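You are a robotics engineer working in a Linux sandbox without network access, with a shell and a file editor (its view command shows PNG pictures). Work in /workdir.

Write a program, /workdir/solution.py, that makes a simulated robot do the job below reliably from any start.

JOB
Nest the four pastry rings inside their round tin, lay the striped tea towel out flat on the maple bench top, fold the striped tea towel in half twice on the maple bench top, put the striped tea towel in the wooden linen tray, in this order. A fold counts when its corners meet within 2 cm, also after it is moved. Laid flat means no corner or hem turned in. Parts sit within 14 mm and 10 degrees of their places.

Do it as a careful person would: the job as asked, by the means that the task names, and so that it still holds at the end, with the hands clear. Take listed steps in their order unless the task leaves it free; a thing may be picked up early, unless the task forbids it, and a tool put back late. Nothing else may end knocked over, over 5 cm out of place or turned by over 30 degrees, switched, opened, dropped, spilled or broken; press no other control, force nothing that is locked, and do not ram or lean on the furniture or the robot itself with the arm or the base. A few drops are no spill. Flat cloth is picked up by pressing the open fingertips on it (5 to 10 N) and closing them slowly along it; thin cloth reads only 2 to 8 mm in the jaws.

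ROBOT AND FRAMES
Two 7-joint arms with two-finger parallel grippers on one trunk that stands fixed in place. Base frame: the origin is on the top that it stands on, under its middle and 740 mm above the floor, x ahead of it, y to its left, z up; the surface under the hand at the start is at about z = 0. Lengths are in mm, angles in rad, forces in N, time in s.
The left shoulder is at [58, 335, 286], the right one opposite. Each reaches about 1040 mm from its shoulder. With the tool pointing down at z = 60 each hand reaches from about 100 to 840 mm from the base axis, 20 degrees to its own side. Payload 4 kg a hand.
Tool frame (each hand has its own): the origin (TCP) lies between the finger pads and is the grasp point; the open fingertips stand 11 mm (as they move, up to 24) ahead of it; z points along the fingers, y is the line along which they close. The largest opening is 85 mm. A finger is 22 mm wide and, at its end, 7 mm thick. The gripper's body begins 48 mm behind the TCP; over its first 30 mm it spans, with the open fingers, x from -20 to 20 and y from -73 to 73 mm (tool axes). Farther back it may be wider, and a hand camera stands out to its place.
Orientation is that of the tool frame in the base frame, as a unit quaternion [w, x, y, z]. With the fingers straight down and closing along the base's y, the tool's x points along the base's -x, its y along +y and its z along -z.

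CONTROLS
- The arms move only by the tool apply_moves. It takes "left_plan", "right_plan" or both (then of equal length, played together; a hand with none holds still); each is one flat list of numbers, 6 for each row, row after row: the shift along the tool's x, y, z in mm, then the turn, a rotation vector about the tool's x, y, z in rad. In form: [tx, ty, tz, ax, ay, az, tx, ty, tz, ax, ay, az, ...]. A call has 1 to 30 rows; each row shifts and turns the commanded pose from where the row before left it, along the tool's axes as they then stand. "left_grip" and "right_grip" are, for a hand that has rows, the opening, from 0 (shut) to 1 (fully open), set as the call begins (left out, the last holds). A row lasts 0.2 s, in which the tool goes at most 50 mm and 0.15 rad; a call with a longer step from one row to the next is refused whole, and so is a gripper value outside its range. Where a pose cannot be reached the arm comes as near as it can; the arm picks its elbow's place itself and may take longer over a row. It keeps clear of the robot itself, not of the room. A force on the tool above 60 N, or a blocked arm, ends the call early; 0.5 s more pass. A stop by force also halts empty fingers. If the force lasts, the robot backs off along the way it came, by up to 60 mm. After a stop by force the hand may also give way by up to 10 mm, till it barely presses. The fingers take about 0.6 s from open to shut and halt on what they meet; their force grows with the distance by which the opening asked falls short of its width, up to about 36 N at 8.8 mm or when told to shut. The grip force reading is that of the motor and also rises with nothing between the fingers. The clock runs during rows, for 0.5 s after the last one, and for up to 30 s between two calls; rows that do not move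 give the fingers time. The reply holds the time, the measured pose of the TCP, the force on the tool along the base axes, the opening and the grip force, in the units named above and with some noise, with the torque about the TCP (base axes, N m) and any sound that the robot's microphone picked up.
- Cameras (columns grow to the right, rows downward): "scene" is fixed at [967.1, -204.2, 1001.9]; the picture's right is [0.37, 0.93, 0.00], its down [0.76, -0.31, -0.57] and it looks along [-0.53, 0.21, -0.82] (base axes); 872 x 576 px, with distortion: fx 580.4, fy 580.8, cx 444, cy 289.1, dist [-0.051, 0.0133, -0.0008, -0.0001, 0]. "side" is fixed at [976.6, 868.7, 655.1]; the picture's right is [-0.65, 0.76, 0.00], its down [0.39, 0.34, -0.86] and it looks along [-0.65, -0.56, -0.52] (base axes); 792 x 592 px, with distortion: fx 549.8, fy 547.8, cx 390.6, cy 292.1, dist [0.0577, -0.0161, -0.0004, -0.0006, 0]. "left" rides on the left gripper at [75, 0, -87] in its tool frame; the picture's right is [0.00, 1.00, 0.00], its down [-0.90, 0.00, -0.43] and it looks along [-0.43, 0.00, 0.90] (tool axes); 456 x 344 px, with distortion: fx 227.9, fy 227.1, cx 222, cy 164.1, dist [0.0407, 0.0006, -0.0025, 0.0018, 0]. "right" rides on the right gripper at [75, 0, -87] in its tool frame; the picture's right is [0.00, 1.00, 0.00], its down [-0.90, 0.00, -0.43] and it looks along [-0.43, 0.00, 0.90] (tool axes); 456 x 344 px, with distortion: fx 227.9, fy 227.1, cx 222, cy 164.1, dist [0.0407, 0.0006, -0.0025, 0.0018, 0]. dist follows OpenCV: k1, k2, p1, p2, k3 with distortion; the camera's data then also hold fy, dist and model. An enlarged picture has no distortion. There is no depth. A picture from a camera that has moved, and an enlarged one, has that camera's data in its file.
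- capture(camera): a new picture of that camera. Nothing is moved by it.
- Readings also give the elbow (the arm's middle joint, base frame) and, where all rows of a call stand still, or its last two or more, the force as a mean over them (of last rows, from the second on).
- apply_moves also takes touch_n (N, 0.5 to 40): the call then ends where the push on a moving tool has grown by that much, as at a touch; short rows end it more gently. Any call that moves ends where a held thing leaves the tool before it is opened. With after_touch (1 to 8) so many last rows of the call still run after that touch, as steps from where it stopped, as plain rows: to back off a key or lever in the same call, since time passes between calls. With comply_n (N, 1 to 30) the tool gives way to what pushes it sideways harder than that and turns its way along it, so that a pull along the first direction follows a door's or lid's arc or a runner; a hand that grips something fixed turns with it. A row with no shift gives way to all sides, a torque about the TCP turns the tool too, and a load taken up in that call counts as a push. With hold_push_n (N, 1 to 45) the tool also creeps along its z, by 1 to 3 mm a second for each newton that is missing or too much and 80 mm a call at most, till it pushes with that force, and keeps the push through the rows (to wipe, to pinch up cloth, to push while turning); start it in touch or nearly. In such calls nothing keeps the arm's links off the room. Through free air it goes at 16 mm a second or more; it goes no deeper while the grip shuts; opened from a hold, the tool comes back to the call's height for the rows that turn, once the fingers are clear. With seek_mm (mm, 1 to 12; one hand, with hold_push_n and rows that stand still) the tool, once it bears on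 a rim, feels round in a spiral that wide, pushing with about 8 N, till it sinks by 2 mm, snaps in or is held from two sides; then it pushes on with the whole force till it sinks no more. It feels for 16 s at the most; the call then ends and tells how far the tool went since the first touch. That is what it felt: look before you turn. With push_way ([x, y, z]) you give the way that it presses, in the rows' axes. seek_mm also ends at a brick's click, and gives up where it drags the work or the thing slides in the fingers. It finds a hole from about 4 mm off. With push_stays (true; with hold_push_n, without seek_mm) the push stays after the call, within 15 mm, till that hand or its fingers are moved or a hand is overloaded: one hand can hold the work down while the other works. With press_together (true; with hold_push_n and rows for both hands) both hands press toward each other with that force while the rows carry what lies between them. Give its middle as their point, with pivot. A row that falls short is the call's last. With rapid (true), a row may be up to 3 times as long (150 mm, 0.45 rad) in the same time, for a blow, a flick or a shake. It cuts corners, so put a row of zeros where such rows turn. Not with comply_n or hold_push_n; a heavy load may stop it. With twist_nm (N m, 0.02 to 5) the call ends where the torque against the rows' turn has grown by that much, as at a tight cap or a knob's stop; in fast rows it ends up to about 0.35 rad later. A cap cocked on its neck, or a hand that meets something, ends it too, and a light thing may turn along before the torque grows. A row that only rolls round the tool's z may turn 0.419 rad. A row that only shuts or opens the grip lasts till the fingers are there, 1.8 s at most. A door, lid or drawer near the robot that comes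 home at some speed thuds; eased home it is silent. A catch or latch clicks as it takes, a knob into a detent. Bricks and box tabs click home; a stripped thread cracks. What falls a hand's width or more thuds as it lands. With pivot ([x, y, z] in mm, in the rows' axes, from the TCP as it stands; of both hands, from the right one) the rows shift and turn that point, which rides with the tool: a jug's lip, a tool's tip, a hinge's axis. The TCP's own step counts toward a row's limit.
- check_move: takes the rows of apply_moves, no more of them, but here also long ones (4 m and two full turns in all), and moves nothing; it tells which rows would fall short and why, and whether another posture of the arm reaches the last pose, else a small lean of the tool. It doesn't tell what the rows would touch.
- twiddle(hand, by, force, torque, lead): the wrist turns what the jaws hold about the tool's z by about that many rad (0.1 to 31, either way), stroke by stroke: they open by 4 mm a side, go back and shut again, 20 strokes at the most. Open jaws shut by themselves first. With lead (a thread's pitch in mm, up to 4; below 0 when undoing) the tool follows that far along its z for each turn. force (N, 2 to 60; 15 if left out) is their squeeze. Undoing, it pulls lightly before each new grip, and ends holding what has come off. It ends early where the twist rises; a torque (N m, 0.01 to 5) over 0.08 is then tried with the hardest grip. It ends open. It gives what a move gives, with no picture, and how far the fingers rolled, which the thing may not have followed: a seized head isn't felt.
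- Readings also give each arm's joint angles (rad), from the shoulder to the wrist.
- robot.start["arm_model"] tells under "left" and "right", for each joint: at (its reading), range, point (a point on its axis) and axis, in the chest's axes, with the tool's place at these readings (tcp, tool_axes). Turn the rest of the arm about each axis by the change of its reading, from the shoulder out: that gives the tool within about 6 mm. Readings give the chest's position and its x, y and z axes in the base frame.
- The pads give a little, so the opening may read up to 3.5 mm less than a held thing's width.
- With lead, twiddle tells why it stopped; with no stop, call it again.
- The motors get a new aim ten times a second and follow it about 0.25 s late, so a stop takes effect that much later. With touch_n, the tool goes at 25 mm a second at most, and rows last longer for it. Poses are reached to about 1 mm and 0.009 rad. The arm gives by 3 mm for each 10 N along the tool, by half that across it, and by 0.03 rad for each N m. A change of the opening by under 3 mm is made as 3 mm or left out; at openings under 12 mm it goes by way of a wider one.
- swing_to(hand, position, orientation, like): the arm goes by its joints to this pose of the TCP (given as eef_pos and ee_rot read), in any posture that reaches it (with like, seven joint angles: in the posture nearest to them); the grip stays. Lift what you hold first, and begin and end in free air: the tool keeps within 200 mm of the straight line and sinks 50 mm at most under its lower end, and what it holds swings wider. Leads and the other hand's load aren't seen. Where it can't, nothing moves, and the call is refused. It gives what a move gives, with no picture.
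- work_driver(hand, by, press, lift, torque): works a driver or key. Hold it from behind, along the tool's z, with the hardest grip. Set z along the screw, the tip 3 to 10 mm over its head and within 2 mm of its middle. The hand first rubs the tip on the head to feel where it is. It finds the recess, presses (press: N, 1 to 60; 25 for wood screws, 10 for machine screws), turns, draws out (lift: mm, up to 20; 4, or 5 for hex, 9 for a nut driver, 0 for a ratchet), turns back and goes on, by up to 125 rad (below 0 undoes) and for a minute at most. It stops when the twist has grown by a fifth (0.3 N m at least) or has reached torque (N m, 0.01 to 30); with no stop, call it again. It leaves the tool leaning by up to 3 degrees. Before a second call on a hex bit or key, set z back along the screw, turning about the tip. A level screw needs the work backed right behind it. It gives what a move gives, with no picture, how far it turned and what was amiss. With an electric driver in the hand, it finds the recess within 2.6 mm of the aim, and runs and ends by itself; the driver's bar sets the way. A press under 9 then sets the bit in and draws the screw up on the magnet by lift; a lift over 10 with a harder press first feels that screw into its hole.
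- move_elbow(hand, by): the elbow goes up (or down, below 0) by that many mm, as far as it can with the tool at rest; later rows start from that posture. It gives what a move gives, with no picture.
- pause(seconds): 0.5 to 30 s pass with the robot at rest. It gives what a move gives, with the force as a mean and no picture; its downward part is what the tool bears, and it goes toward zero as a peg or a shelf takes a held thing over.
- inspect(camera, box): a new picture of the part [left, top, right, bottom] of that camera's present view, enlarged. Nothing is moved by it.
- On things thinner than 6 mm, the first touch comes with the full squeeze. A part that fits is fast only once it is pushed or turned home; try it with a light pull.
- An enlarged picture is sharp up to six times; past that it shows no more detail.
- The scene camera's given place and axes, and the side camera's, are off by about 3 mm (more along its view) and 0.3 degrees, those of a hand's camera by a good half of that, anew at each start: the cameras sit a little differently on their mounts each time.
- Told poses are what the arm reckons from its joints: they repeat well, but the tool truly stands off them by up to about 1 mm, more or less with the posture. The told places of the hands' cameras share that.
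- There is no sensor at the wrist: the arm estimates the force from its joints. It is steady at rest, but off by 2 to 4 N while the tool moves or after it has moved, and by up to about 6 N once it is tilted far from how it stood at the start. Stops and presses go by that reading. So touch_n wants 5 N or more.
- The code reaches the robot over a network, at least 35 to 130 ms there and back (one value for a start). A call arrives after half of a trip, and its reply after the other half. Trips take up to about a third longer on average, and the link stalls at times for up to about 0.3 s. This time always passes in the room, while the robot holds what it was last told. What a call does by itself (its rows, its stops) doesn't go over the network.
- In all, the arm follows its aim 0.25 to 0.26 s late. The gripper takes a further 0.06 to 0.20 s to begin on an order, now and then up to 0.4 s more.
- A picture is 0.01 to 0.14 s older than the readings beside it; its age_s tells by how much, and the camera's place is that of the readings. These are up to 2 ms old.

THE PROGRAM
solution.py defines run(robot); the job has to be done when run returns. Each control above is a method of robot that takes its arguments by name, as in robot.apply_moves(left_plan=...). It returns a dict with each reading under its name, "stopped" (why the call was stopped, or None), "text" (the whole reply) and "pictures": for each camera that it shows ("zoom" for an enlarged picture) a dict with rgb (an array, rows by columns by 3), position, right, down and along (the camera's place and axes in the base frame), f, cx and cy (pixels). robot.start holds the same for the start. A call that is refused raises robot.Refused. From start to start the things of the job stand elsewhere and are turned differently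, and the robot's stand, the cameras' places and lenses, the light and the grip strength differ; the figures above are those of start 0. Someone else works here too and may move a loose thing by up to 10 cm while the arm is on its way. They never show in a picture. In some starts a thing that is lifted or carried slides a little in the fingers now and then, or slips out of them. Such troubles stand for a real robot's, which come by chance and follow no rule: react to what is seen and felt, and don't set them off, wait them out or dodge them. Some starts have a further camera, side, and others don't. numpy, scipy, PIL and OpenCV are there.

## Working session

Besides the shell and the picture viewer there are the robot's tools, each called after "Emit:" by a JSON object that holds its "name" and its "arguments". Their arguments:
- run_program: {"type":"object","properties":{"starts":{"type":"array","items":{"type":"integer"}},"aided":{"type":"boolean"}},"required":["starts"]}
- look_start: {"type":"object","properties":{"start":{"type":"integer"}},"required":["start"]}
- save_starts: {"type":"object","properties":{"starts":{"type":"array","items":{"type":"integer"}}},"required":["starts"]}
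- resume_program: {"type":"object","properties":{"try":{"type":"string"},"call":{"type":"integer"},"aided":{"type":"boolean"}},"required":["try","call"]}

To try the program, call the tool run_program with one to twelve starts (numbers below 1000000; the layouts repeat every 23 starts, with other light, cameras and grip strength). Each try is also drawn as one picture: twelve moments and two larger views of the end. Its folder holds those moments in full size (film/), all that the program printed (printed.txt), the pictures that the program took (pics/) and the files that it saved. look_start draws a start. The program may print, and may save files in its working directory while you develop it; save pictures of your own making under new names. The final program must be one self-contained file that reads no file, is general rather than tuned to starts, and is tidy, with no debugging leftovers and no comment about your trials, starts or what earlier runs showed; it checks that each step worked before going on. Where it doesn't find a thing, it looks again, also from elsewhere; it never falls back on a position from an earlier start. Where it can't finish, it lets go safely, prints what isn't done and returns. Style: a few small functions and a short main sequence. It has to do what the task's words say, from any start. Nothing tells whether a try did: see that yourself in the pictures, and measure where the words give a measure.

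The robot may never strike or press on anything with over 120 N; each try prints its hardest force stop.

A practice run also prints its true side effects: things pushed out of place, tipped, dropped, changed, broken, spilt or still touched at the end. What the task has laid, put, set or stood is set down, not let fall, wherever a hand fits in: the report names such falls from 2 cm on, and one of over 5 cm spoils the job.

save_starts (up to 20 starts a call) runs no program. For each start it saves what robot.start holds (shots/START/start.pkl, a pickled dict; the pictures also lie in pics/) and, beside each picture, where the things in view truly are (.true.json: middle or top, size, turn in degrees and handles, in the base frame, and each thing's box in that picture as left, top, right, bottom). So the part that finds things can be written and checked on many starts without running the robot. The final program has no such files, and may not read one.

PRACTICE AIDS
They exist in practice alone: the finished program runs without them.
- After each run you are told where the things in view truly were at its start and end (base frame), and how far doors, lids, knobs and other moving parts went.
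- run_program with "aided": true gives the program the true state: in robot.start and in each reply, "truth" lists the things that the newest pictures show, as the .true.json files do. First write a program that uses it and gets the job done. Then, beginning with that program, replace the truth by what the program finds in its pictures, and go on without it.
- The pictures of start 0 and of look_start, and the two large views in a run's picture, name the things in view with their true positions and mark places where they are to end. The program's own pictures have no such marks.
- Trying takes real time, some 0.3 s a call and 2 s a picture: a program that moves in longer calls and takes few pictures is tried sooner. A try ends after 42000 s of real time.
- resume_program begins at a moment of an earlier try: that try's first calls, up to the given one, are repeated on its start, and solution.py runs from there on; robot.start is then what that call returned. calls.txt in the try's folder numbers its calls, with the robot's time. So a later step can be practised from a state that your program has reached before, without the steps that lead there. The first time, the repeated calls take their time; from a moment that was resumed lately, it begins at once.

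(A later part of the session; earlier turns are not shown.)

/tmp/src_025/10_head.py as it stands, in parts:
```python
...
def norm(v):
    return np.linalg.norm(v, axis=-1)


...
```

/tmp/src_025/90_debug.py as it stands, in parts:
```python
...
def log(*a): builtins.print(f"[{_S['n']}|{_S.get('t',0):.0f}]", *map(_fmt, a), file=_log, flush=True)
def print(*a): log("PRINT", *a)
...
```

```bash
cd /workdir; cat dev/r8.py; cat dev/go.sh dev/last.sh; cat dev/hooks.py; cat dev/q5.py; cat dev/xlib.py; cat src/45_tray.py src/80_main.py src/90_debug.py
```

```text
def trial_t(bot, sheet, inset, H, reach, back, w, s, y=105, slant=1.05):
    a, b = sheet.hems[[0, 2]]; n = unit(b - a); L = norm(b - a); state(bot, 'pre')
    def look(tag, p): state(bot, tag); snap(bot, 'scene', p, 300, 260, tag, 310)
    at, hold = hold_along(a, b, (inset, back)); spots = spots_of(hold, at); yaw = spots['left'][1]
    pinch(bot, {'left': spots['left']}, SHEET_PINCH)
    R = L - inset - back; top = b - n * reach
    bot.move('left', fingertips('left', (top + spots['left'][0]) / 2 - 8 * n, H / 2, yaw, 0, -s / 2 * n), fingertips('left', top, H, yaw, 0, -s * n), step=20, rest=1); state(bot, 'tent')
    goal = fingertips('right', top + n * R * np.cos(s), H - R * np.sin(s), yaw, 0, -s * n)
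    bot.move('right', fingertips('right', b + 40 * n, 150, yaw, w, -s * n), shifted(goal, -55 * goal.axes[:, 2]), grip=w)
    bot.move('right', goal, step=25); bot.grip({'right': 0})
    look(f'shut {bot.opening("left")} {bot.opening("right")}', at_height(b - 90 * n, 50))
    length, middle, direction = TOWEL_SHORT / 2, np.array([290, y + 10]), -0.17
    hold = {h: (unit(o) * (R / 2), yw) for h, (o, yw) in hold.items()}
    carry(bot, hold, [(at, length + 20, 0)], 20, 4); look('free', at_height(at, 110))
    way, turn = heading(direction), (direction - bearing(a - b)) % np.pi - np.pi / 2
    lay_doubled(bot, hold, length, middle + way * (length / 2 - 10), way, turn, slant=slant)
    state(bot, 'END'); see_towel(bot, "left", middle, 350, (280, 360), 7); snap(bot, 'left', at_height(middle, 5), 330, 285, 'end', 310)
def iron(bot, hand, corner, inward):
    press(bot, {hand: (corner + 40 * inward, easy_yaw(hand, corner, bearing(inward) + np.pi / 2))}, 50, 7)
    work_fingers(bot, {hand: inward}, 50, 64, 7)
    bot.shift({hand: 60 * UP})
def _run(robot):
    bot = resumed(robot); V['aided'] = 1
    try:
        sheet = fit_sheet(see_towel(bot, "left", (FLAT_X, 105), 480, (400, 340), 5))
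        c = sheet.corners[3]
        trial_t(bot, sheet, *ARGS)
    finally: sheet_out('exp', 5)
#!/bin/bash
# go.sh experiment.py "ARGS"
cd /workdir; echo "ARGS = $2" > dev/args.py; ./mk.sh dev/xlib.py dev/k.py dev/hooks.py dev/w.py dev/$1 dev/args.py
#!/bin/bash
cd /workdir; d=$(ls -td runs/*/ | head -1); echo $d; grep -E "STATE|TRIAL|PRINT|Trouble|Error|PINCH" $d/log.txt | cut -c1-230; cp $d/exp.png v/exp.png 2>/dev/null

V = {}
_find_cloth = find_cloth
def find_cloth(picture, z):
    cl = _find_cloth(picture, z)
    try:
        c, t = tt(); s = fit_sheet(cl)
        gap = max(norm(a - b) for a in c for b in c)
        log('SEEN', f"open {t['lies_open']} top {t['top_z']:.0f} area {cloth_area(cl) / TOWEL_LONG / TOWEL_SHORT:.2f} miss {_c(s.missing)} len {_c(side_lengths(s))} pairs {norm(c[0] - c[1]):.0f},{norm(c[2] - c[3]):.0f} all {gap:.0f}", 'T', _c(c), 'S', _c(s.corners))
    except Exception as e: log('SEEN ?', repr(e))
    return cl
_pinch = pinch
def pinch(bot, spots, kind, still=(0, 0)):
    n = _S['n']; r = _pinch(bot, spots, kind, still)
    steps = max(5, int(np.ceil((kind.opening - max(kind.thickest, 9)) / 9.5)))
    log('PINCH', *[f"{h[0]}{bot.opening(h)}/{bot.readings[h + '_grasp_force']:.0f}" for h in spots], 'jam' * ((_S['n'] - n - 5 - steps) // 2))
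    if V.get('snap') and kind.force > 10:
        for h in spots: snap(bot, h, tips_of(bot.pose(h)), 110, 90, f'{h[0]} w{bot.opening(h)}', 250)
    return r
_carry = carry
def carry(bot, hold, way, step=48, rest=0, lean=None):
    _carry(bot, hold, way, step, rest, lean)
    if V.get('lay') and V.get('aided'): state(bot, 'hang' if rest else 'laid')
_lay_doubled = lay_doubled
def lay_doubled(*a, **k):
    V['lay'] = 1
    try: _lay_doubled(*a, **k)
    finally: V['lay'] = 0
def _step(name):
    f = globals()[name]
    def g(*a, **k):
        log('STEP', name + (str(a[2]) if name == 'smooth_corner' else a[1][0].upper() if name == 'trail' else '')); r = f(*a, **k)
        if name == 'stretch': log('span', r)
        if name == 'spread_towel': log('STAGE flat')
        if name == 'nest_rings': log('STAGE room')
        if name == 'lay_in_tray': log('STAGE tray', [o['centre'] for o in _S.get('truth', []) if 'centre' in o and ('towel' in o['name'] or 'tray' in o['name'])])
        return r
    globals()[name] = g
for _n in ('nest_rings', 'spread_towel', 'trail', 'take_long_hem', 'lay_inward', 'lay_outward', 'draw_into_place', 'smooth_corner', 'fold_across', 'fold_along', 'move_folded', 'slide_tray', 'slide_cloth', 'stretch', 'set_cloth_down', 'lay_in_tray'): _step(_n)
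_trace('measure_wooden', lambda a: 'linen tray' if a[1] == 'right' else 'drying')
PATIENCE = 800
_move_folded = move_folded
def move_folded(bot, sheet, middle, *a): return _move_folded(bot, sheet, middle + V['off'], *a)
_carry2 = carry
def carry(bot, hold, way, step=48, rest=0, lean=None):
    if V.get('slip') and rest and len(hold) == 2:
        V['slip'][0] -= 1
        if V['slip'][0] < 0:
            hand = V.pop('slip')[1]; log('PRINT slip', hand); bot.grip({hand: 20}, 3); bot.grip({hand: 0})
    _carry2(bot, hold, way, step, rest, lean)
_run0 = _run
def _run(robot):
    global DOUBLED_PINCH, PATIENCE
    bot = Bot(robot); bench = Bench(bot)
    k = KEYS.get(int(abs(sum(robot.start['pictures']['scene']['position'])) * 10), 0)
    DOUBLED_PINCH = DOUBLED_PINCH._replace(opening=(70, 82, 62)[k % 3])
    V.update(aided=1, off=np.array([(0, 0), (10, -9), (0, 0), (-10, 9)][k % 4])); log('gap', DOUBLED_PINCH.opening, V['off'])
    attempt({"ready": bot.calibrate, "rings": lambda: nest_rings(bot), "towel": lambda: put_towel_away(bot, bench)})
    if _S['t'] < 700:
        log('STAGE again'); tray = measure_tray(bot); PATIENCE = _S['t'] + 560; V['off'] = np.zeros(2)
        V['slip'] = [k % 3, HANDS[k // 3 % 2]] if k >= 6 else None
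        pinch(bot, {"right": (tray.at, tray.angle - np.pi)}, SHEET_PINCH)
        attempt({"towel": lambda: put_towel_away(bot, bench)})
    attempt({"restore": bench.restore}); attempt({"park": lambda: bot.park(HANDS)})

# ---- experiment helpers
_T = []
def tt():
    t = _truth('tea towel') or {'own_corners': np.zeros((4, 3)), 'lies_open': 0, 'top_z': 0}; return np.array(t['own_corners']), t
def _c(a): return str(np.round(a).astype(int).tolist()).replace(' ', '')
def state(bot, tag=''):
    bot.robot.capture(camera='scene'); c, t = tt()
    log('STATE', tag, f"open {t['lies_open']} top {t['top_z']:.0f} pairs {norm(c[0] - c[1]):.0f},{norm(c[2] - c[3]):.0f} all {max(norm(a - b) for a in c for b in c):.0f}", _c(c)); return c
def snap(bot, cam, centre, w, h, label='', px=300):
    now = bot.camera_now(cam); d = (np.array(centre) - now['position']) @ now['along']
    p = project(now, np.array([centre], float))[0]; size = np.array(bot.robot.start['pictures'][cam]['rgb'].shape[1::-1]); half = np.array([w, h]) / 2 * now['f'] / d
    p = np.clip(p, half, size - half); box = [int(v) for v in (*np.maximum(p - half, 0), *np.minimum(p + half, size))]
    pic = bot.robot.inspect(camera=cam, box=box)['pictures']['zoom']; im = np.ascontiguousarray(pic['rgb'][..., ::-1])
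    if pic['down'][2] > 0.3: im = np.ascontiguousarray(im[::-1, ::-1])
    im = cv2.resize(im, (px, int(px * h / w)), interpolation=cv2.INTER_AREA)
    cv2.putText(im, label, (3, 14), 0, 0.45, (0, 0, 255), 1); _T.append(im)
def sheet_out(name, cols):
    if not _T: return
    H = max(i.shape[0] for i in _T); W = max(i.shape[1] for i in _T); rows = -(-len(_T) // cols); out = np.zeros((rows * H, cols * W, 3), np.uint8)
    for k, i in enumerate(_T): out[k // cols * H:k // cols * H + i.shape[0], k % cols * W:k % cols * W + i.shape[1]] = i
    cv2.imwrite(name + '.png', out); _T.clear()
def swing(bot, hand, pose):
    x, y, z, w = Rotation.from_matrix(pose.axes).as_quat().tolist()
    bot.readings = bot.robot.swing_to(hand=hand, position=pose.at.tolist(), orientation=[w, x, y, z])
def side_view(bot, x, y, z=75):
    s = 0.7071
    for ax in (np.array([[0, -s, -s], [-1, 0, 0], [0, s, -s]]).T, np.array([[0, -s, -s], [1, 0, 0], [0, s, -s]]).T):
        if np.linalg.det(ax) > 0: break
    bot.grip({'right': 85})
    swing(bot, 'right', Pose(np.array([x, y, 220.]), ax))
    p = bot.pose('right'); bot.send({'right': [Pose(p.at + (np.array([x, y, z]) - p.at) * t, p.axes) for t in np.linspace(0, 1, 6)]})


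# ---------------------------------------------------------------- the tray

TRAY_WALL = 8
EASY_Y = 105  # where across the bench both hands work best together
ROOM = (TOWEL_LONG / 2 + 38, TOWEL_LONG / 2 + 22)  # wanted from the flat towel's middle to the tray and to the board


def look_down(bot, hand, at, distance, size, others=()):
    """A picture of a stretch of the bench from above, with the other hands named taken out of the way."""
    tips = tips_of(view_pose(at_height(at, 0), distance, -np.pi))
    bot.rise([hand, *others], TRAVEL_HEIGHT)
    bot.unwind([hand, *others])
    ways = {other: [parked(other)] for other in others}
    bot.follow({**ways, hand: [fingertips(hand, tips, tips[2], -np.pi)]}, grips={hand: MAX_OPENING}, rest=1)
    return bot.look(hand, at_height(rect_outline(Rect(np.asarray(at, float)[:2], 0, size)), 10))


def measure_wooden(bot, hand, finder, places):
    """The tray or the board, by a hand's camera."""
    for place in places:
        found = finder([look_down(bot, hand, place, 520, (460, 560))])
        if found:
            return found
    raise Trouble("the tray or the board is nowhere to be seen")


def measure_tray(bot):
    tray = measure_wooden(bot, "right", find_tray, [(380, -290), (380, -150), (420, -420)])
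    return tray._replace(angle=(tray.angle + np.pi / 2) % np.pi - np.pi / 2)


def slide_tray(bot, tray, shift):
    """Take the tray by the middle of its left wall and slide it over the bench."""
    wall = tray.at + rect_axes(tray)[1] * (TRAY_SIZE[1] - TRAY_WALL) / 2
    nearest = norm(np.linspace(wall, wall + shift, 8) - SHOULDERS["right"][:2]).min()
    lean = 1.1 * least_lean(nearest, TRAY_HEIGHT) * rect_axes(tray)[0]
    bot.move("right", fingertips("right", wall, 90, tray.angle - np.pi, 30),
             fingertips("right", wall, TRAY_HEIGHT + 8, tray.angle - np.pi, 30, lean), grip=30)
    if bot.feel("right", -22 * UP, 5):
        raise Trouble("the fingers met the tray's rim")
    bot.grip({"right": 0})
    held = TRAY_WALL - 4 < bot.opening("right") < TRAY_WALL + 3
    if held:
        bot.shift({"right": at_height(shift, 0)}, 15)
    bot.grip({"right": 24})
    bot.rise(["right"], TRAVEL_HEIGHT)
    if not held:
        raise Trouble("the fingers did not get hold of the tray")


def side_toward_towel(rect, sign):
    outline = rect_outline(rect)
    return sign * np.max(sign * outline[outline[:, 0] > BENCH_FRONT - TOWEL_SHORT - 30, 1])


class Bench:
    """The free stretch of the bench between the tray and the board, and how far the tray was slid to widen it."""

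    def __init__(self, bot):
        self.bot, self.slid, self.middle, self.has_room = bot, np.zeros(2), EASY_Y, False

    @property
    def folding_y(self):
        return np.clip(EASY_Y, self.middle - 95, self.middle + 95)

    def move_tray(self, tray, shift):
        slide_tray(self.bot, tray, shift)
        moved = measure_tray(self.bot)
        self.slid = self.slid + (shift if norm(moved.at - tray.at - shift) > 25 else moved.at - tray.at)
        return moved

    def make_room(self):
        board = measure_wooden(self.bot, "left", find_board, [(420, 440), (420, 300), (420, 560)])
        tray, high = measure_tray(self.bot), side_toward_towel(board, -1) - ROOM[1]
        lack = side_toward_towel(tray, 1) + ROOM[0] - high
        if lack > 8:
            tray = self.move_tray(tray, np.array([max(135 - rect_corners(tray)[:, 0].min(), 0), -lack]))
        self.middle, self.has_room = (side_toward_towel(tray, 1) + ROOM[0] + high) / 2, True

    def bring_tray(self):
        """Slide the tray beside the folded towel, where both hands can work in it."""
        tray, place, self.has_room = measure_tray(self.bot), np.array([395, self.folding_y - 310]), False
        for _ in range(3):
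            if norm(place - tray.at) < 25:
                return tray
            try:
                tray = self.move_tray(tray, place - tray.at)
            except Trouble:
                tray = measure_tray(self.bot)
        raise Trouble("the tray would not come within reach of both hands")

    def restore(self):
        for _ in range(3):
            if norm(self.slid) < 10:
                return
            with suppress(Trouble):
                self.move_tray(measure_tray(self.bot), -self.slid)
        raise Trouble("the tray is not back in its place")


# ---------------------------------------------------------------- the job

def attempt(steps):
    """Take named steps in order; at the first that fails, print it and those after it as not done."""
    for number, step in enumerate(steps.values()):
        try:
            step()
        except Trouble as trouble:
            print(f"Not done, because {trouble}:", "; ".join(list(steps)[number:]))
            return


def run(robot):
    bot = Bot(robot)
    bench = Bench(bot)
    attempt({"get ready": bot.calibrate,
             "nest the rings in their tin": lambda: nest_rings(bot),
             "lay the towel flat, fold it twice and put it in the tray": lambda: put_towel_away(bot, bench)})
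    attempt({"slide the tray back to its place": bench.restore})
    attempt({"take the hands clear": lambda: bot.park(HANDS)})


# ================= development only
import builtins, functools, pickle, time, traceback
_log = open('log.txt', 'w'); _S = {'n': 0, 'pics': []}
def _fmt(v):
    if isinstance(v, Round): return f"R({np.round(v.at,1).tolist()} t{np.degrees(tilt(v.axis)):.0f})"
    if isinstance(v, Pose): return f"P({np.round(v.at).tolist()})"
    if isinstance(v, Rect): return f"Rect({np.round(v.at).tolist()} {np.degrees(v.angle):.1f} {np.round(v.size).tolist()})"
    if isinstance(v, np.ndarray): return str(np.round(v, 1).tolist()) if v.size < 17 else f'arr{v.shape}'
    if isinstance(v, dict): return 'pic' if 'rgb' in v else '{' + ','.join(f'{k}:{_fmt(x)}' for k, x in v.items()) + '}'
    if isinstance(v, (list, tuple)): return '[' + ','.join(map(_fmt, v[:8])) + ']'
    if isinstance(v, (float, np.floating)): return f'{v:.2f}'
    if isinstance(v, (Bot, Plan)): return ''
    return str(v)
def log(*a): builtins.print(f"[{_S['n']}|{_S.get('t',0):.0f}]", *map(_fmt, a), file=_log, flush=True)
def print(*a): log("PRINT", *a)
def _truth(name):
    for o in _S.get('truth', []):
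        if name in o['name'] and 'centre' in o:
            if 'own_corners' in o: return {k: v for k, v in o.items() if k not in ('box', 'name', 'corners', 'centre')}
            return o['centre'], o['tilt']
class _Spy:
    def __init__(s, r):
        s.r = r; s.start = r.start; s.Refused = r.Refused
        if len(s.start.get('pictures') or {}) < 3:
            reps = {c: r.capture(camera=c) for c in ('left', 'right', 'scene')}
            s.start = dict(r.start if 'left_eef_pos' in r.start else r.pause(seconds=0.5), pictures={c: p['pictures'][c] for c, p in reps.items()}, truth=reps['scene'].get('truth'))
    def __getattr__(s, name):
        def call(**kw):
            rep = getattr(s.r, name)(**kw); _S['n'] += 1
            if 't' in rep: _S['t'] = rep['t']
            if rep.get('truth'): _S['truth'] = rep['truth']
            extra = [l for l in rep['text'].split('\n') if not l.startswith(('left_', 'right_', 'chest', 't:', 'stops so far', 'left joints', 'right joints'))]
            if name == 'apply_moves':
                log('   mv', *[f"{h[0]}{np.round(rep[h+'_eef_pos']).astype(int).tolist()} F{np.round(rep[h+'_ft_force']).astype(int).tolist()} w{rep[h+'_grip_width']}/{rep[h+'_grasp_force']} j{np.round(rep[h+'_joint angles'][:3],1).tolist()}".replace(', ', ',') for h in HANDS if h + '_plan' in kw], len(kw.get('left_plan', kw.get('right_plan'))) // 6, *extra)
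            elif name not in ('capture', 'inspect'): log('   ', name, *extra)
            return rep
        return call
def _trace(name, truth=None):
    f = globals().get(name)
    if f is None: return
    @functools.wraps(f)
    def g(*a, **k):
        if truth is None: log('>', name, *a)
        try: r = f(*a, **k)
        except Trouble as e: log('! ', name, str(e)); raise
        if truth is not None or r is not None: log('<', name, r, *([] if not truth else ['TRUE', _truth(truth(a))]))
        return r
    globals()[name] = g
_look = Bot.look
def _look2(s, camera, around=None):
    p = _look(s, camera, around)
    pickle.dump(dict(p, clear=p['clear'].astype(np.uint8), camera=camera, truth=_S.get('truth')), open(f"p{_S['n']:03d}.pkl", 'wb')); return p
Bot.look = _look2
for _n in ('survey_rings', 'level_tin', 'stand_up', 'nest_ring', 'let_go_of_ring', 'set_down'): _trace(_n)
_trace('fit_tin', lambda a: 'round tin'); _trace('fit_ring', lambda a: a[1] + ' pastry'); _trace('ring_in_tin', lambda a: a[2] + ' pastry'); _trace('mount_error', 0); _trace('slid_down', 0); _trace('fit_level_tin', lambda a: 'round tin'); _trace('lower_into_tin')
_run = run
def run(robot):
    t0 = time.time()
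    try: _run(_Spy(robot))
    except Exception: log(traceback.format_exc()); builtins.print(traceback.format_exc().strip().split('\n')[-1][:120])
    log('real', time.time() - t0)
```

```bash
cd /workdir; cat dev/sum5.py; python3 dev/sum5.py 029; for s in 9 19; do echo == $s; grep -nE "STEP|STAGE|PINCH|STATE|SEEN|PRINT|measure_wooden" runs/029_start$s/log.txt | awk '/STEP fold_across/{f=1} f' | head -28 | cut -c1-260; done
```

```text
import sys,glob,re,ast,numpy as np
for run in sys.argv[1:]:
  for d in sorted(glob.glob(f'/workdir/runs/{run}_start*'),key=lambda s:int(s.split('start')[1])):
    out=[];stage=None
    for l in open(d+'/log.txt'):
        if 'STAGE again' in l: break
        m=re.search(r'STEP (\w+)',l)
        if m:
            stage=m.group(1)
            if stage=='lay_outward': out.append('O')
            if stage=='lay_inward': out.append('I')
            if stage.startswith('smooth'): out.append('s'+stage[-1])
        if 'STATE hang' in l:
            c=np.array(ast.literal_eval(l[l.index('[['):])); out.append({'fold_across':'F1','fold_along':'F2','move_folded':'T'}.get(stage,stage)+str((c[:,2]-c[:,2].min()).tolist()).replace(' ',''))
        if 'STATE laid' in l: out.append('->'+re.search(r'pairs (\S+)',l).group(1)+('' if stage=='fold_across' else '/'+re.search(r'all (\S+)',l).group(1)))
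    print(d.split('/')[-1],' '.join(out))
029_start0 I I O s2 O s2 I O F1[0,7,4,9] ->12,9 F2[27,42,29,0] ->16,44/44 T[13,38,18,0] ->25,55/60
029_start1 I I I O s2 F1[7,7,3,0] ->23,17 I
029_start3 I O s0 F1[0,2,1,2] ->10,4 F2[22,31,0,2] ->8,13/27 I O I O
029_start4 I F1[0,4,5,9] ->7,10 F2[0,20,17,2] ->32,23/37 T[0,19,18,8] ->26,33/33
029_start5 I F1[1,0,7,2] ->8,12 F2[4,0,15,4] ->3,14/23 I O O s3 I
029_start7 I F1[0,4,1,8] ->7,9 F2[2,7,33,0] ->13,35/35 I
029_start9 I F1[2,4,0,5] ->4,9 F2[0,2,15,6] ->8,13/13 T[1,0,7,3] ->5,6/7 I O O I
029_start16 I F1[0,4,4,6] ->9,6 F2[0,19,30,19] ->31,10/31 I
029_start18 I O F1[0,4,2,4] ->9,10 F2[0,17,52,42] ->30,16/65 I I O s1 O
029_start19 I F1[3,0,2,0] ->3,3 F2[0,0,14,12] ->12,2/14 T[0,3,19,0] ->11,23/23
029_start21 I O F1[0,3,2,4] ->9,9 F2[0,0,11,6] ->4,11/29 T[0,3,23,14] ->9,21/32 I O F1[2,1,0,7] ->8,8 F2[0,20,33,31] ->31,9/31 T[0,6,28,27] ->25,6/36
029_start22 I F1[3,6,0,6] ->10,9 F2[4,10,19,0] ->15,17/27 T[0,15,18,7] ->21,24/48 I F1[7,2,2,0] ->12,10 F2[3,47,19,0] ->152,126/152 I O F1[5,4,2,0] ->7,7 F2[4,0,1,8] ->17,8/18
== 9
257:[204|277] STEP fold_across
268:[214|296] PINCH l2.6/23 r2.6/23 
271:[217|300] STATE hang open 0.06 top 268 pairs 9,12 all 332 [[558,-51,32],[556,-60,34],[226,-64,30],[229,-54,35]]
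273:[219|304] STATE laid open 0.5 top 24 pairs 4,9 all 336 [[561,-4,1],[559,-7,1],[225,-12,3],[226,-3,1]]
277:[223|311] SEEN open 0.51 top 14 area 0.51 miss [0,2,2,5] len [332,237,332,237] pairs 4,9 all 337 T [[562,-4,1],[559,-7,1],[225,-12,3],[226,-3,1]] S [[561,226],[230,226],[227,-11],[559,-11]]
278:[223|311] STEP fold_along
291:[235|327] PINCH l3.5/33 r4.8/25 
294:[238|331] STATE hang open 0.09 top 187 pairs 3,18 all 25 [[147,26,34],[149,25,36],[128,19,49],[136,33,40]]
296:[240|334] STATE laid open 0.25 top 42 pairs 8,13 all 13 [[197,17,3],[205,15,1],[198,10,6],[197,23,4]]
300:[244|341] SEEN open 0.26 top 25 area 0.26 miss [0,2,5,1] len [161,243,167,234] pairs 8,13 all 13 T [[197,17,3],[205,15,1],[198,10,6],[197,23,4]] S [[401,213],[243,246],[198,8],[363,-18]]
303:[247|348] < measure_wooden Rect([330.0, -408.0] -14.0 [320, 260]) TRUE [[327.00,-409.00,15.00],0]
304:[247|348] STEP slide_tray
312:[255|362] < measure_wooden Rect([396.0, -204.0] -14.0 [320, 260]) TRUE [[393.00,-203.00,15.00],0]
313:[255|362] STEP lay_in_tray
314:[255|362] STEP move_folded
327:[267|381] PINCH l7.0/19 r8.3/33 
330:[270|388] STATE hang open 0.06 top 180 pairs 6,11 all 13 [[311,-59,37],[314,-64,36],[306,-56,43],[315,-60,39]]
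332:[272|391] STATE laid open 0.18 top 56 pairs 5,6 all 7 [[300,-96,9],[301,-100,7],[298,-96,12],[304,-97,10]]
337:[277|402] < measure_wooden Rect([396.0, -206.0] -14.0 [320, 260]) TRUE [[393.00,-203.00,15.00],0]
339:[279|405] SEEN open 0.25 top 37 area 0.25 miss [3,7,9,2] len [243,160,245,149] pairs 5,8 all 8 T [[300,-91,9],[302,-95,7],[295,-93,11],[303,-92,11]] S [[528,-151],[293,-92],[249,-245],[489,-295]]
340:[279|405] STEP slide_cloth
348:[286|418] !  measure_wooden the hands would come too near each other
349:[286|418] PRINT Beginning again with the towel: the hands would come too near each other
350:[286|418] STEP set_cloth_down
354:[290|427] < measure_wooden Rect([400.0, 394.0] 10.0 [270, 190]) TRUE [[399.00,395.00,5.00],0]
356:[292|430] < measure_wooden Rect([394.0, -204.0] -14.0 [320, 260]) TRUE [[393.00,-203.00,15.00],0]
357:[292|430] STEP slide_tray
365:[300|445] < measure_wooden Rect([392.0, -414.0] -14.0 [320, 260]) TRUE [[392.00,-416.00,15.00],0]
== 19
261:[208|279] STEP fold_across
272:[218|294] PINCH l2.3/19 r2.3/20 
275:[221|298] STATE hang open 0.05 top 269 pairs 18,9 all 331 [[558,-50,36],[559,-68,33],[228,-64,35],[231,-56,33]]
277:[223|302] STATE laid open 0.51 top 23 pairs 3,3 all 335 [[561,-5,1],[560,-8,2],[226,-5,2],[227,-2,1]]
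281:[227|308] SEEN open 0.52 top 12 area 0.52 miss [0,1,9,4] len [335,239,337,237] pairs 4,3 all 335 T [[561,-5,1],[559,-8,2],[226,-5,2],[227,-2,1]] S [[563,228],[228,228],[224,-12],[562,-9]]
282:[227|308] STEP fold_along
295:[239|327] PINCH l4.6/20 r4.2/20 
298:[242|332] STATE hang open 0.09 top 187 pairs 16,3 all 34 [[144,25,37],[159,21,37],[128,24,51],[130,25,49]]
300:[244|334] STATE laid open 0.25 top 43 pairs 12,2 all 14 [[200,12,6],[210,9,1],[199,14,9],[200,12,8]]
304:[248|341] SEEN open 0.26 top 18 area 0.26 miss [1,2,7,1] len [169,241,170,234] pairs 11,2 all 11 T [[199,11,4],[209,9,1],[201,11,8],[200,11,6]] S [[403,213],[237,243],[199,5],[367,-18]]
306:[250|342] < measure_wooden Rect([330.0, -404.0] -6.0 [320, 260]) TRUE [[330.00,-404.00,15.00],0]
307:[250|342] STEP slide_tray
315:[258|358] < measure_wooden Rect([394.0, -208.0] -6.0 [320, 260]) TRUE [[393.00,-206.00,15.00],0]
316:[258|358] STEP lay_in_tray
317:[258|358] STEP move_folded
332:[272|383] PINCH l10.3/19 r12.2/15 jam
335:[275|390] STATE hang open 0.06 top 178 pairs 17,22 all 27 [[316,-83,22],[315,-100,25],[310,-79,41],[320,-84,22]]
337:[277|392] STATE laid open 0.19 top 53 pairs 11,23 all 23 [[306,-107,14],[308,-115,7],[301,-122,11],[318,-106,10]]
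342:[282|402] < measure_wooden Rect([394.0, -208.0] -6.0 [320, 260]) TRUE [[393.00,-206.00,15.00],0]
344:[284|405] SEEN open 0.26 top 29 area 0.26 miss [2,4,3,1] len [222,173,235,164] pairs 10,22 all 22 T [[326,-113,13],[327,-121,7],[322,-128,12],[338,-113,10]] S [[539,-161],[322,-111],[291,-280],[522,-324]]
345:[284|405] STEP slide_cloth
356:[295|427] < measure_wooden Rect([394.0, -208.0] -6.0 [320, 260]) TRUE [[393.00,-206.00,15.00],0]
359:[298|433] SEEN open 0.26 top 29 area 0.26 miss [2,6,3,1] len [237,172,237,162] pairs 10,19 all 19 T [[294,-113,13],[296,-121,7],[292,-126,12],[305,-112,10]] S [[525,-139],[290,-111],[275,-283],[512,-301]]
360:[298|433] STAGE tray [[400.00,-205.00,10.00],[393.00,-206.00,15.00]]
361:[298|433] STAGE again
363:[300|435] < measure_wooden Rect([394.0, -208.0] -6.0 [320, 260]) TRUE [[393.00,-206.00,15.00],0]
374:[310|448] PINCH r2.3/15 
375:[310|448] STEP set_cloth_down
```

```bash
cd /workdir; diff /tmp/src_025/50_towel.py src/50_towel.py | head -150
```

```text
5,6c5,6
< CORNER_PINCHES = (Pinch(56, 8, 1.4, 7), Pinch(62, 10, 1.4, 7))
< SHEET_PINCH, DOUBLED_PINCH, CREASE_PINCH = Pinch(42, 8, 1.4, 7), Pinch(44, 18, 2.65, 7), Pinch(80, 14, 4, 14)
---
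> CORNER_PINCHES = (Pinch(56, 8, 1.75, 7), Pinch(62, 10, 1.4, 7))
> SHEET_PINCH, DOUBLED_PINCH, CREASE_PINCH = Pinch(42, 8, 1.4, 7), Pinch(70, 14, 2.2, 10), Pinch(80, 14, 4, 14)
25,26c25,26
< def work_fingers(bot, hands, first, last, force, still=(0, 0)):
<     """Close or open the fingers slowly along the cloth; the finger on the side that `still` points to stays put."""
---
> def work_fingers(bot, stills, first, last, force):
>     """Close or open the fingers slowly along the cloth; each hand's `still` points to a finger that stays put."""
29,30c29,30
<         bot.shift(dict.fromkeys(hands, at_height(still, 0) * (before - after) / 2),
<                   grips=dict.fromkeys(hands, after), hold_push_n=force)
---
>         bot.shift({hand: at_height(still, 0) * (before - after) / 2 for hand, still in stills.items()},
>                   grips=dict.fromkeys(stills, after), hold_push_n=force)
37c37
<     work_fingers(bot, hands, kind.opening, max(kind.thickest, 9), kind.force, still)
---
>     work_fingers(bot, dict.fromkeys(hands, still), kind.opening, max(kind.thickest, 9), kind.force)
139,149c139,173
< def take_diagonal(bot, cloth, y):
<     """Let the towel hang from a corner, trail it over the bench and take its tail, which is the opposite corner."""
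<     pinch_corners(bot, {"left": free_corner(cloth, y)})
<     hold, end = {"left": (np.zeros(2), -np.pi)}, np.array([400, y + 215])
<     carry(bot, hold, [((430, y + 30), 330, 0), ((420, y - 185), 555, 0)], rest=3)
<     carry(bot, hold, [((410, y - 30), 420, 0), ((400, y + 120), 310, 0), (end, 290, 0)], rest=1)
<     cloth = find_cloth(look_down(bot, "right", (410, y - 110), 300, (260, 300)), 2)
<     if not cloth:
<         raise Trouble("the towel hangs doubled")
<     tip, inward = cloth_tip(cloth, norm(cloth.outline - end))
<     pinch_corners(bot, {"right": (tip, unit(inward + unit(end - tip)))}, CORNER_INSET - 4)
---
> def trail(bot, holder, y):
>     """Let the towel hang from one hand and draw it across the bench; gives its tail, which is always a corner."""
>     hold, side, tips = {holder: (np.zeros(2), -np.pi)}, SIDE[holder], tips_of(bot.pose(holder))
>     end = np.array([400, y + 215 * side])
>     carry(bot, hold, [(tips[:2], max(tips[2], 120), 0), ((430, y + 30 * side), 330, 0)])
>     for lower in (0, 130, 230):
>         way = [((x, y + aside * side), z - lower, 0)
>                for x, aside, z in ((420, -185, 555), (410, -30, 420), (400, 120, 310), (400, 215, 290))]
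>         carry(bot, hold, way[:1], rest=3)
>         carry(bot, hold, way[1:], rest=1)
>         cloth = find_cloth(look_down(bot, OTHER[holder], (410, y - 110 * side), 300, (260, 300)), 2)
>         if cloth and norm(cloth.outline - end).max() > 200:
>             tip, inward = cloth_tip(cloth, norm(cloth.outline - end))
>             return tip, unit(inward + unit(end - tip))
>         bot.park([OTHER[holder]])
>     raise Trouble("the towel hangs in a bundle")
> 
> 
> def take_diagonal(bot, y):
>     """Pass the towel from hand to hand by its tail until the hands hold opposite corners; gives their span."""
>     holder = next(filter(bot.holds, HANDS))
>     try:
>         for _ in range(4):
>             if bot.holds(OTHER[holder]):
>                 release(bot, [OTHER[holder]])
>             bot.park([OTHER[holder]])
>             pinch_corners(bot, {OTHER[holder]: trail(bot, holder, y)}, CORNER_INSET - 4)
>             span = stretch(bot, (360, y - 10), 320, 0, 380, 490)
>             if span > 395:
>                 return span
>             holder = OTHER[holder]
>         raise Trouble("the towel stays tangled")
>     except Trouble:
>         set_cloth_down(bot, y)
>         raise
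152c176
< def take_long_hem(bot, y):
---
> def take_long_hem(bot, span, y):
154c178
<     hold = abreast(stretch(bot, (360, y - 10), 320, 0, 380, 490) - 14)
---
>     hold = abreast(span - 14)
170,171c194,197
<     carry(bot, hold, [((x, y), z, 0) for x, z in ((610, 180), (450, 60), (290, 40), (275, 12))], 35)
<     release(bot, HANDS, 30)
---
>     carry(bot, hold, [((x, y), z, 0) for x, z in ((610, 180), (450, 60), (315, 40), (325, 9))], 35)
>     bot.grip(dict.fromkeys(HANDS, 0), 4, hold_push_n=8)
>     work_fingers(bot, {hand: heading(-SIDE[hand] * np.pi / 4) for hand in HANDS}, 4, 62, 8)
>     bot.shift(dict.fromkeys(HANDS, 70 * UP))
197c223
<     work_fingers(bot, [hand], 36, 52 + missing, 7, inward)
---
>     work_fingers(bot, {hand: inward}, 36, 52 + missing, 7)
213c239
<     strokes = 0
---
>     draws, relays, strokes = 2, 1, 1
214a241,244
>         if any(map(bot.holds, HANDS)):
>             take_long_hem(bot, take_diagonal(bot, y), y)
>             lay_inward(bot, y)
>             draws, relays, strokes = 2, 2, 0
218,219c248,249
<         overhangs, astray = sheet.corners[:, 0].max() > BENCH_FRONT - 3, norm(sheet.hems.mean(0) - (FLAT_X, y)) > 20
<         if is_open and (overhangs or is_flat and astray):
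---
>         overhangs = np.any((sheet.corners[[0, 3], 0] > BENCH_FRONT - 3) & (side_lengths(sheet)[::2] < TOWEL_SHORT - 6))
>         if is_open and draws and (overhangs or is_flat and norm(sheet.hems.mean(0) - (FLAT_X, y)) > 30):
220a251
>             draws -= 1
226c257
<         elif is_open and sheet.missing[[0, 3]].max() < 18:
---
>         elif is_open and relays and sheet.missing[[0, 3]].max() < 18:
228c259
<             strokes = 2
---
>             draws, relays, strokes = 2, relays - 1, 1
230,233c261
<             take_diagonal(bot, cloth, y)
<             take_long_hem(bot, y)
<             lay_inward(bot, y)
<             strokes = 0
---
>             pinch_corners(bot, {"left": free_corner(cloth, y)})
257c285,288
<     release(bot, hold, 24)
---
>     bot.grip(dict.fromkeys(hold, 24))
>     bot.follow({hand: [fingertips(hand, ridge + rotated(offset, turn) + 55 * np.sin(slant) * way, z, yaw + turn, 24, lean)
>                        for z, lean in ((low + 55 * np.cos(slant), -0.75 * slant * way if slant else None), (120, None))]
>                 for hand, (offset, yaw) in hold.items()}, 25)
267c298,299
<     lay_doubled(bot, hold, length, middle + way * (length / 2 - 10), way, turn, slant=slant)
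---
>     taken = (kind.opening - SHEET_PINCH.opening) / 2
>     lay_doubled(bot, hold, length - taken, middle + way * (length / 2 - 10 - taken), way, turn, slant=slant)
311,313c343,346
<     direction = tray.angle - np.pi / 2
<     move_folded(bot, sheet, tray.at, direction, TRAY_FLOOR, TRAY_HEIGHT)
<     for count in range(3):
---
>     move_folded(bot, sheet, tray.at, tray.angle - np.pi / 2, TRAY_FLOOR, TRAY_HEIGHT)
>     bot.park(["left"])
>     for _ in range(4):
>         tray = measure_tray(bot)
315a349
>         direction = tray.angle - np.pi / 2
317c351
<             pinch(bot, {"right": (middle, turn - np.pi / 2)}, DOUBLED_PINCH)
---
>             pinch(bot, {"right": (middle, turn - np.pi / 2)}, SHEET_PINCH)
319c353
```

```bash
cd /workdir; for d in runs/029_*; do echo -n "$d: "; grep -E "STEP (trail|take_long|lay_in|lay_out|fold_|set_cloth|smooth|draw)|span|STAGE|PRINT" $d/log.txt | sed -E 's/^\[[0-9]+\|([0-9]+)\] //; s/STEP //; s/span ([0-9]+).*/\1/; s/take_long_hem/H/; s/lay_inward/I/; s/lay_outward/O/; s/fold_across/F1/; s/fold_along/F2/; s/set_cloth_down/down/; s/smooth_corner/s/; s/draw_into_place/D/; s/PRINT Beginning again with the towel: the/!/; s/STAGE /#/; s/trail/t/' | cut -c1-26 | tr '\n' ' '; echo; done
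```

```text
runs/029_start0: PRINT Trying again: the fi #room down tL 449 H I 216 tL 426 H I 387 D O 392 D s2 O 412 D s2 tL 481 H I 377 D O 407 D #flat F1 F2 lay_in_tray down PRINT Not done, because th 
runs/029_start1: #room down tL 480 H I 245 tL 379 tR 370 tL 423 H I 343 tL 480 H I 356 D O 374 D s2 #flat F1 ! corners of the first fol tL 326 tR 288 tL 382 tR 457 H I 372 D down PRINT Not done, because th 
runs/029_start16: #room down tL 445 H I 366 D #flat F1 F2 ! corners of the second fo tL 199 tR 248 tL 271 tR 268 down ! towel stays tangled tL 211 tR 221 tL 271 tR 319 down ! towel stays tangled tL 292 tR 481 H I 380 D down PRINT Not done, because th 
runs/029_start18: #room down tL 480 H I 353 D O 410 D #flat F1 F2 ! corners of the second fo tL 371 tR 371 tL 484 H I 383 D tL 481 H I 374 O 405 D s1 O 405 down PRINT Not done, because th 
runs/029_start19: #room down tL 471 H I 353 D #flat F1 F2 lay_in_tray #tray [[400.00,-205.00,10. #again down tL 436 H PRINT slip right ! towel slipped out of the tL 390 tR 424 H I 354 tL 353 tR 379 tL 348 tR 347 down ! towel stays tangled tL 376 tR 483 H I 361 D down PRINT Not done, because th 
runs/029_start21: PRINT Trying again: the fi #room down tL 429 H I 370 D O 401 D #flat F1 F2 lay_in_tray ! hands would come too nea down tL 268 tR 474 H I 343 D O 369 D #flat F1 F2 lay_in_tray down PRINT Not done, because th 
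runs/029_start22: #room down tL 443 H I 382 D #flat F1 F2 lay_in_tray ! towel did not stay folde down tL 483 H I 385 D #flat F1 F2 ! corners of the second fo tL 412 H I 374 D O 401 D #flat F1 F2 lay_in_tray down PRINT Not done, because th 
runs/029_start3: #room down tL 376 tR 375 tL 429 H I 384 O 391 D s0 #flat F1 F2 ! corners of the second fo tL 163 tR 451 H I 409 D O ! towel slipped out of the tL 481 H I 393 D O 411 down PRINT Not done, because th 
runs/029_start4: #room down tL 433 H I 369 D #flat F1 F2 lay_in_tray ! hands would come too nea down tL 336 tR 302 tL 284 tR 282 down ! towel stays tangled tL 279 tR 272 tL 260 tR 291 down down PRINT Not done, because th 
runs/029_start5: #room down tL 430 H I 363 D #flat F1 F2 ! corners of the second fo tL 172 tR 276 tL 471 H I 394 D O 394 D O 405 D s3 tL 480 H I 380 D down PRINT Not done, because th 
runs/029_start7: #room down tL 473 H I 352 D #flat F1 F2 ! corners of the second fo tL 163 tR 332 tL 268 tR 266 down ! towel stays tangled tL 275 tR 263 tL 255 tR 422 H I 281 down PRINT Not done, because th 
runs/029_start9: #room down tL 440 H I 367 D #flat F1 F2 lay_in_tray ! hands would come too nea down tL 243 tR 431 H I 322 D O 328 D O 346 D tL 472 H I 375 D down PRINT Not done, because th 
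```

```bash
cd /workdir; cat > dev/sum6.py <<'EOF'
import sys,glob,re,ast,numpy as np
rows=[]
for run in sys.argv[1:]:
  for d in sorted(glob.glob(f'/workdir/runs/{run}_start*'),key=lambda s:int(s.split('start')[1])):
    stage=None;flat=None;last=None
    for l in open(d+'/log.txt'):
        m=re.search(r'STEP (\w+)',l)
        if m:
            stage=m.group(1)
            if stage=='fold_across': flat=last
        if ' SEEN ' in l and ' T [[' in l:
            c=np.array(ast.literal_eval(re.search(r' T (\S+)',l).group(1))); s=np.array(ast.literal_eval(re.search(r' S (\S+)',l).group(1))); last=(c,s)
            if stage=='fold_across':
                f=flat[0]; k=[np.argmin(np.linalg.norm(f[:,:2]-p,axis=1)) for p in flat[1]] # fl, nl, nr, fr
                far=c[k[3]]-c[k[0]]; near=c[k[2]]-c[k[1]]
                print(d.split('/')[-1],k==[0,3,2,1],'far',far,'near',near,'flat err',(f[k,:2]-flat[1]).tolist()); rows.append(np.r_[far[:2],near[:2]]); stage=None
print('median',np.median(rows,0),'sd',np.std(rows,0).round(1))
EOF
python3 dev/sum6.py 029 025
```

```text
029_start0 False far [ 0 -9  1] near [ 1 -2 12] flat err [[-1, -8], [0, -3], [7, -1], [1, 0]]
029_start1 False far [ 14 -10   3] near [ 18 -14  -3] flat err [[0, 0], [2, 1], [1, 7], [-1, 3]]
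029_start3 False far [-2 -4  0] near [ 0 -6  8] flat err [[2, -3], [2, 1], [3, -2], [0, 2]]
029_start4 True far [-6 -3  3] near [ -5 -10   3] flat err [[-1, 3], [3, 2], [-2, -2], [-2, 2]]
029_start5 True far [ 3 -7  0] near [ 2 -2 12] flat err [[-6, -1], [-3, -5], [2, 10], [2, -2]]
029_start7 True far [-3 -3  6] near [-3 -8  0] flat err [[1, -2], [0, -4], [0, -1], [0, 4]]
029_start9 True far [-3 -3  0] near [-1 -9  2] flat err [[-1, 2], [0, -6], [1, -2], [0, 4]]
029_start16 True far [-5 -6  4] near [-2 -4  4] flat err [[1, 2], [2, 2], [0, 3], [-2, 4]]
029_start18 True far [-6 -3  6] near [-3 -6  8] flat err [[1, -3], [4, -4], [1, -1], [0, 6]]
029_start19 True far [-2 -3  1] near [-1 -3  1] flat err [[-4, -4], [5, -4], [-1, 6], [-2, 2]]
029_start21 True far [-6 -4  6] near [-4 -8  3] flat err [[-3, -4], [1, -3], [-4, -3], [-4, 4]]
029_start21 True far [-5 -4  4] near [-2 -8  4] flat err [[0, -2], [-2, -5], [-2, -2], [-4, 5]]
029_start22 True far [-8 -2  5] near [-5 -8  0] flat err [[0, 1], [2, -3], [1, 0], [-1, 2]]
029_start22 False far [ 8 -6  1] near [ 8 -7  5] flat err [[2, 1], [0, -4], [5, 0], [4, 2]]
029_start22 False far [ 1 -6  3] near [-1 -7  0] flat err [[-1, -3], [3, -3], [3, 0], [4, 6]]
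025_start2 True far [-1 -8  2] near [-3 -9  1] flat err [[-2, -6], [2, -5], [-1, -5], [-2, -1]]
025_start3 True far [-3 -7  4] near [-2 -7  1] flat err [[4, 3], [3, -1], [0, -2], [0, -2]]
025_start6 True far [-2 -2  1] near [-2 -5  2] flat err [[-3, -2], [5, -2], [-2, -1], [-2, 8]]
025_start11 True far [-5 -5  3] near [-4 -7  2] flat err [[-3, -2], [0, -2], [2, -1], [-5, 5]]
025_start12 True far [-3 -4  4] near [-2 -1 13] flat err [[5, 2], [5, -4], [2, 2], [2, -5]]
025_start20 True far [-2 -4  2] near [ 0 -4  7] flat err [[-2, 0], [2, 1], [2, -2], [-2, 5]]
025_start21 True far [-3 -4  6] near [-1 -6  3] flat err [[3, -1], [4, -4], [-1, -1], [-1, 0]]
median [-3. -4. -2. -7.] sd [4.8 2.2 4.9 2.9]
```

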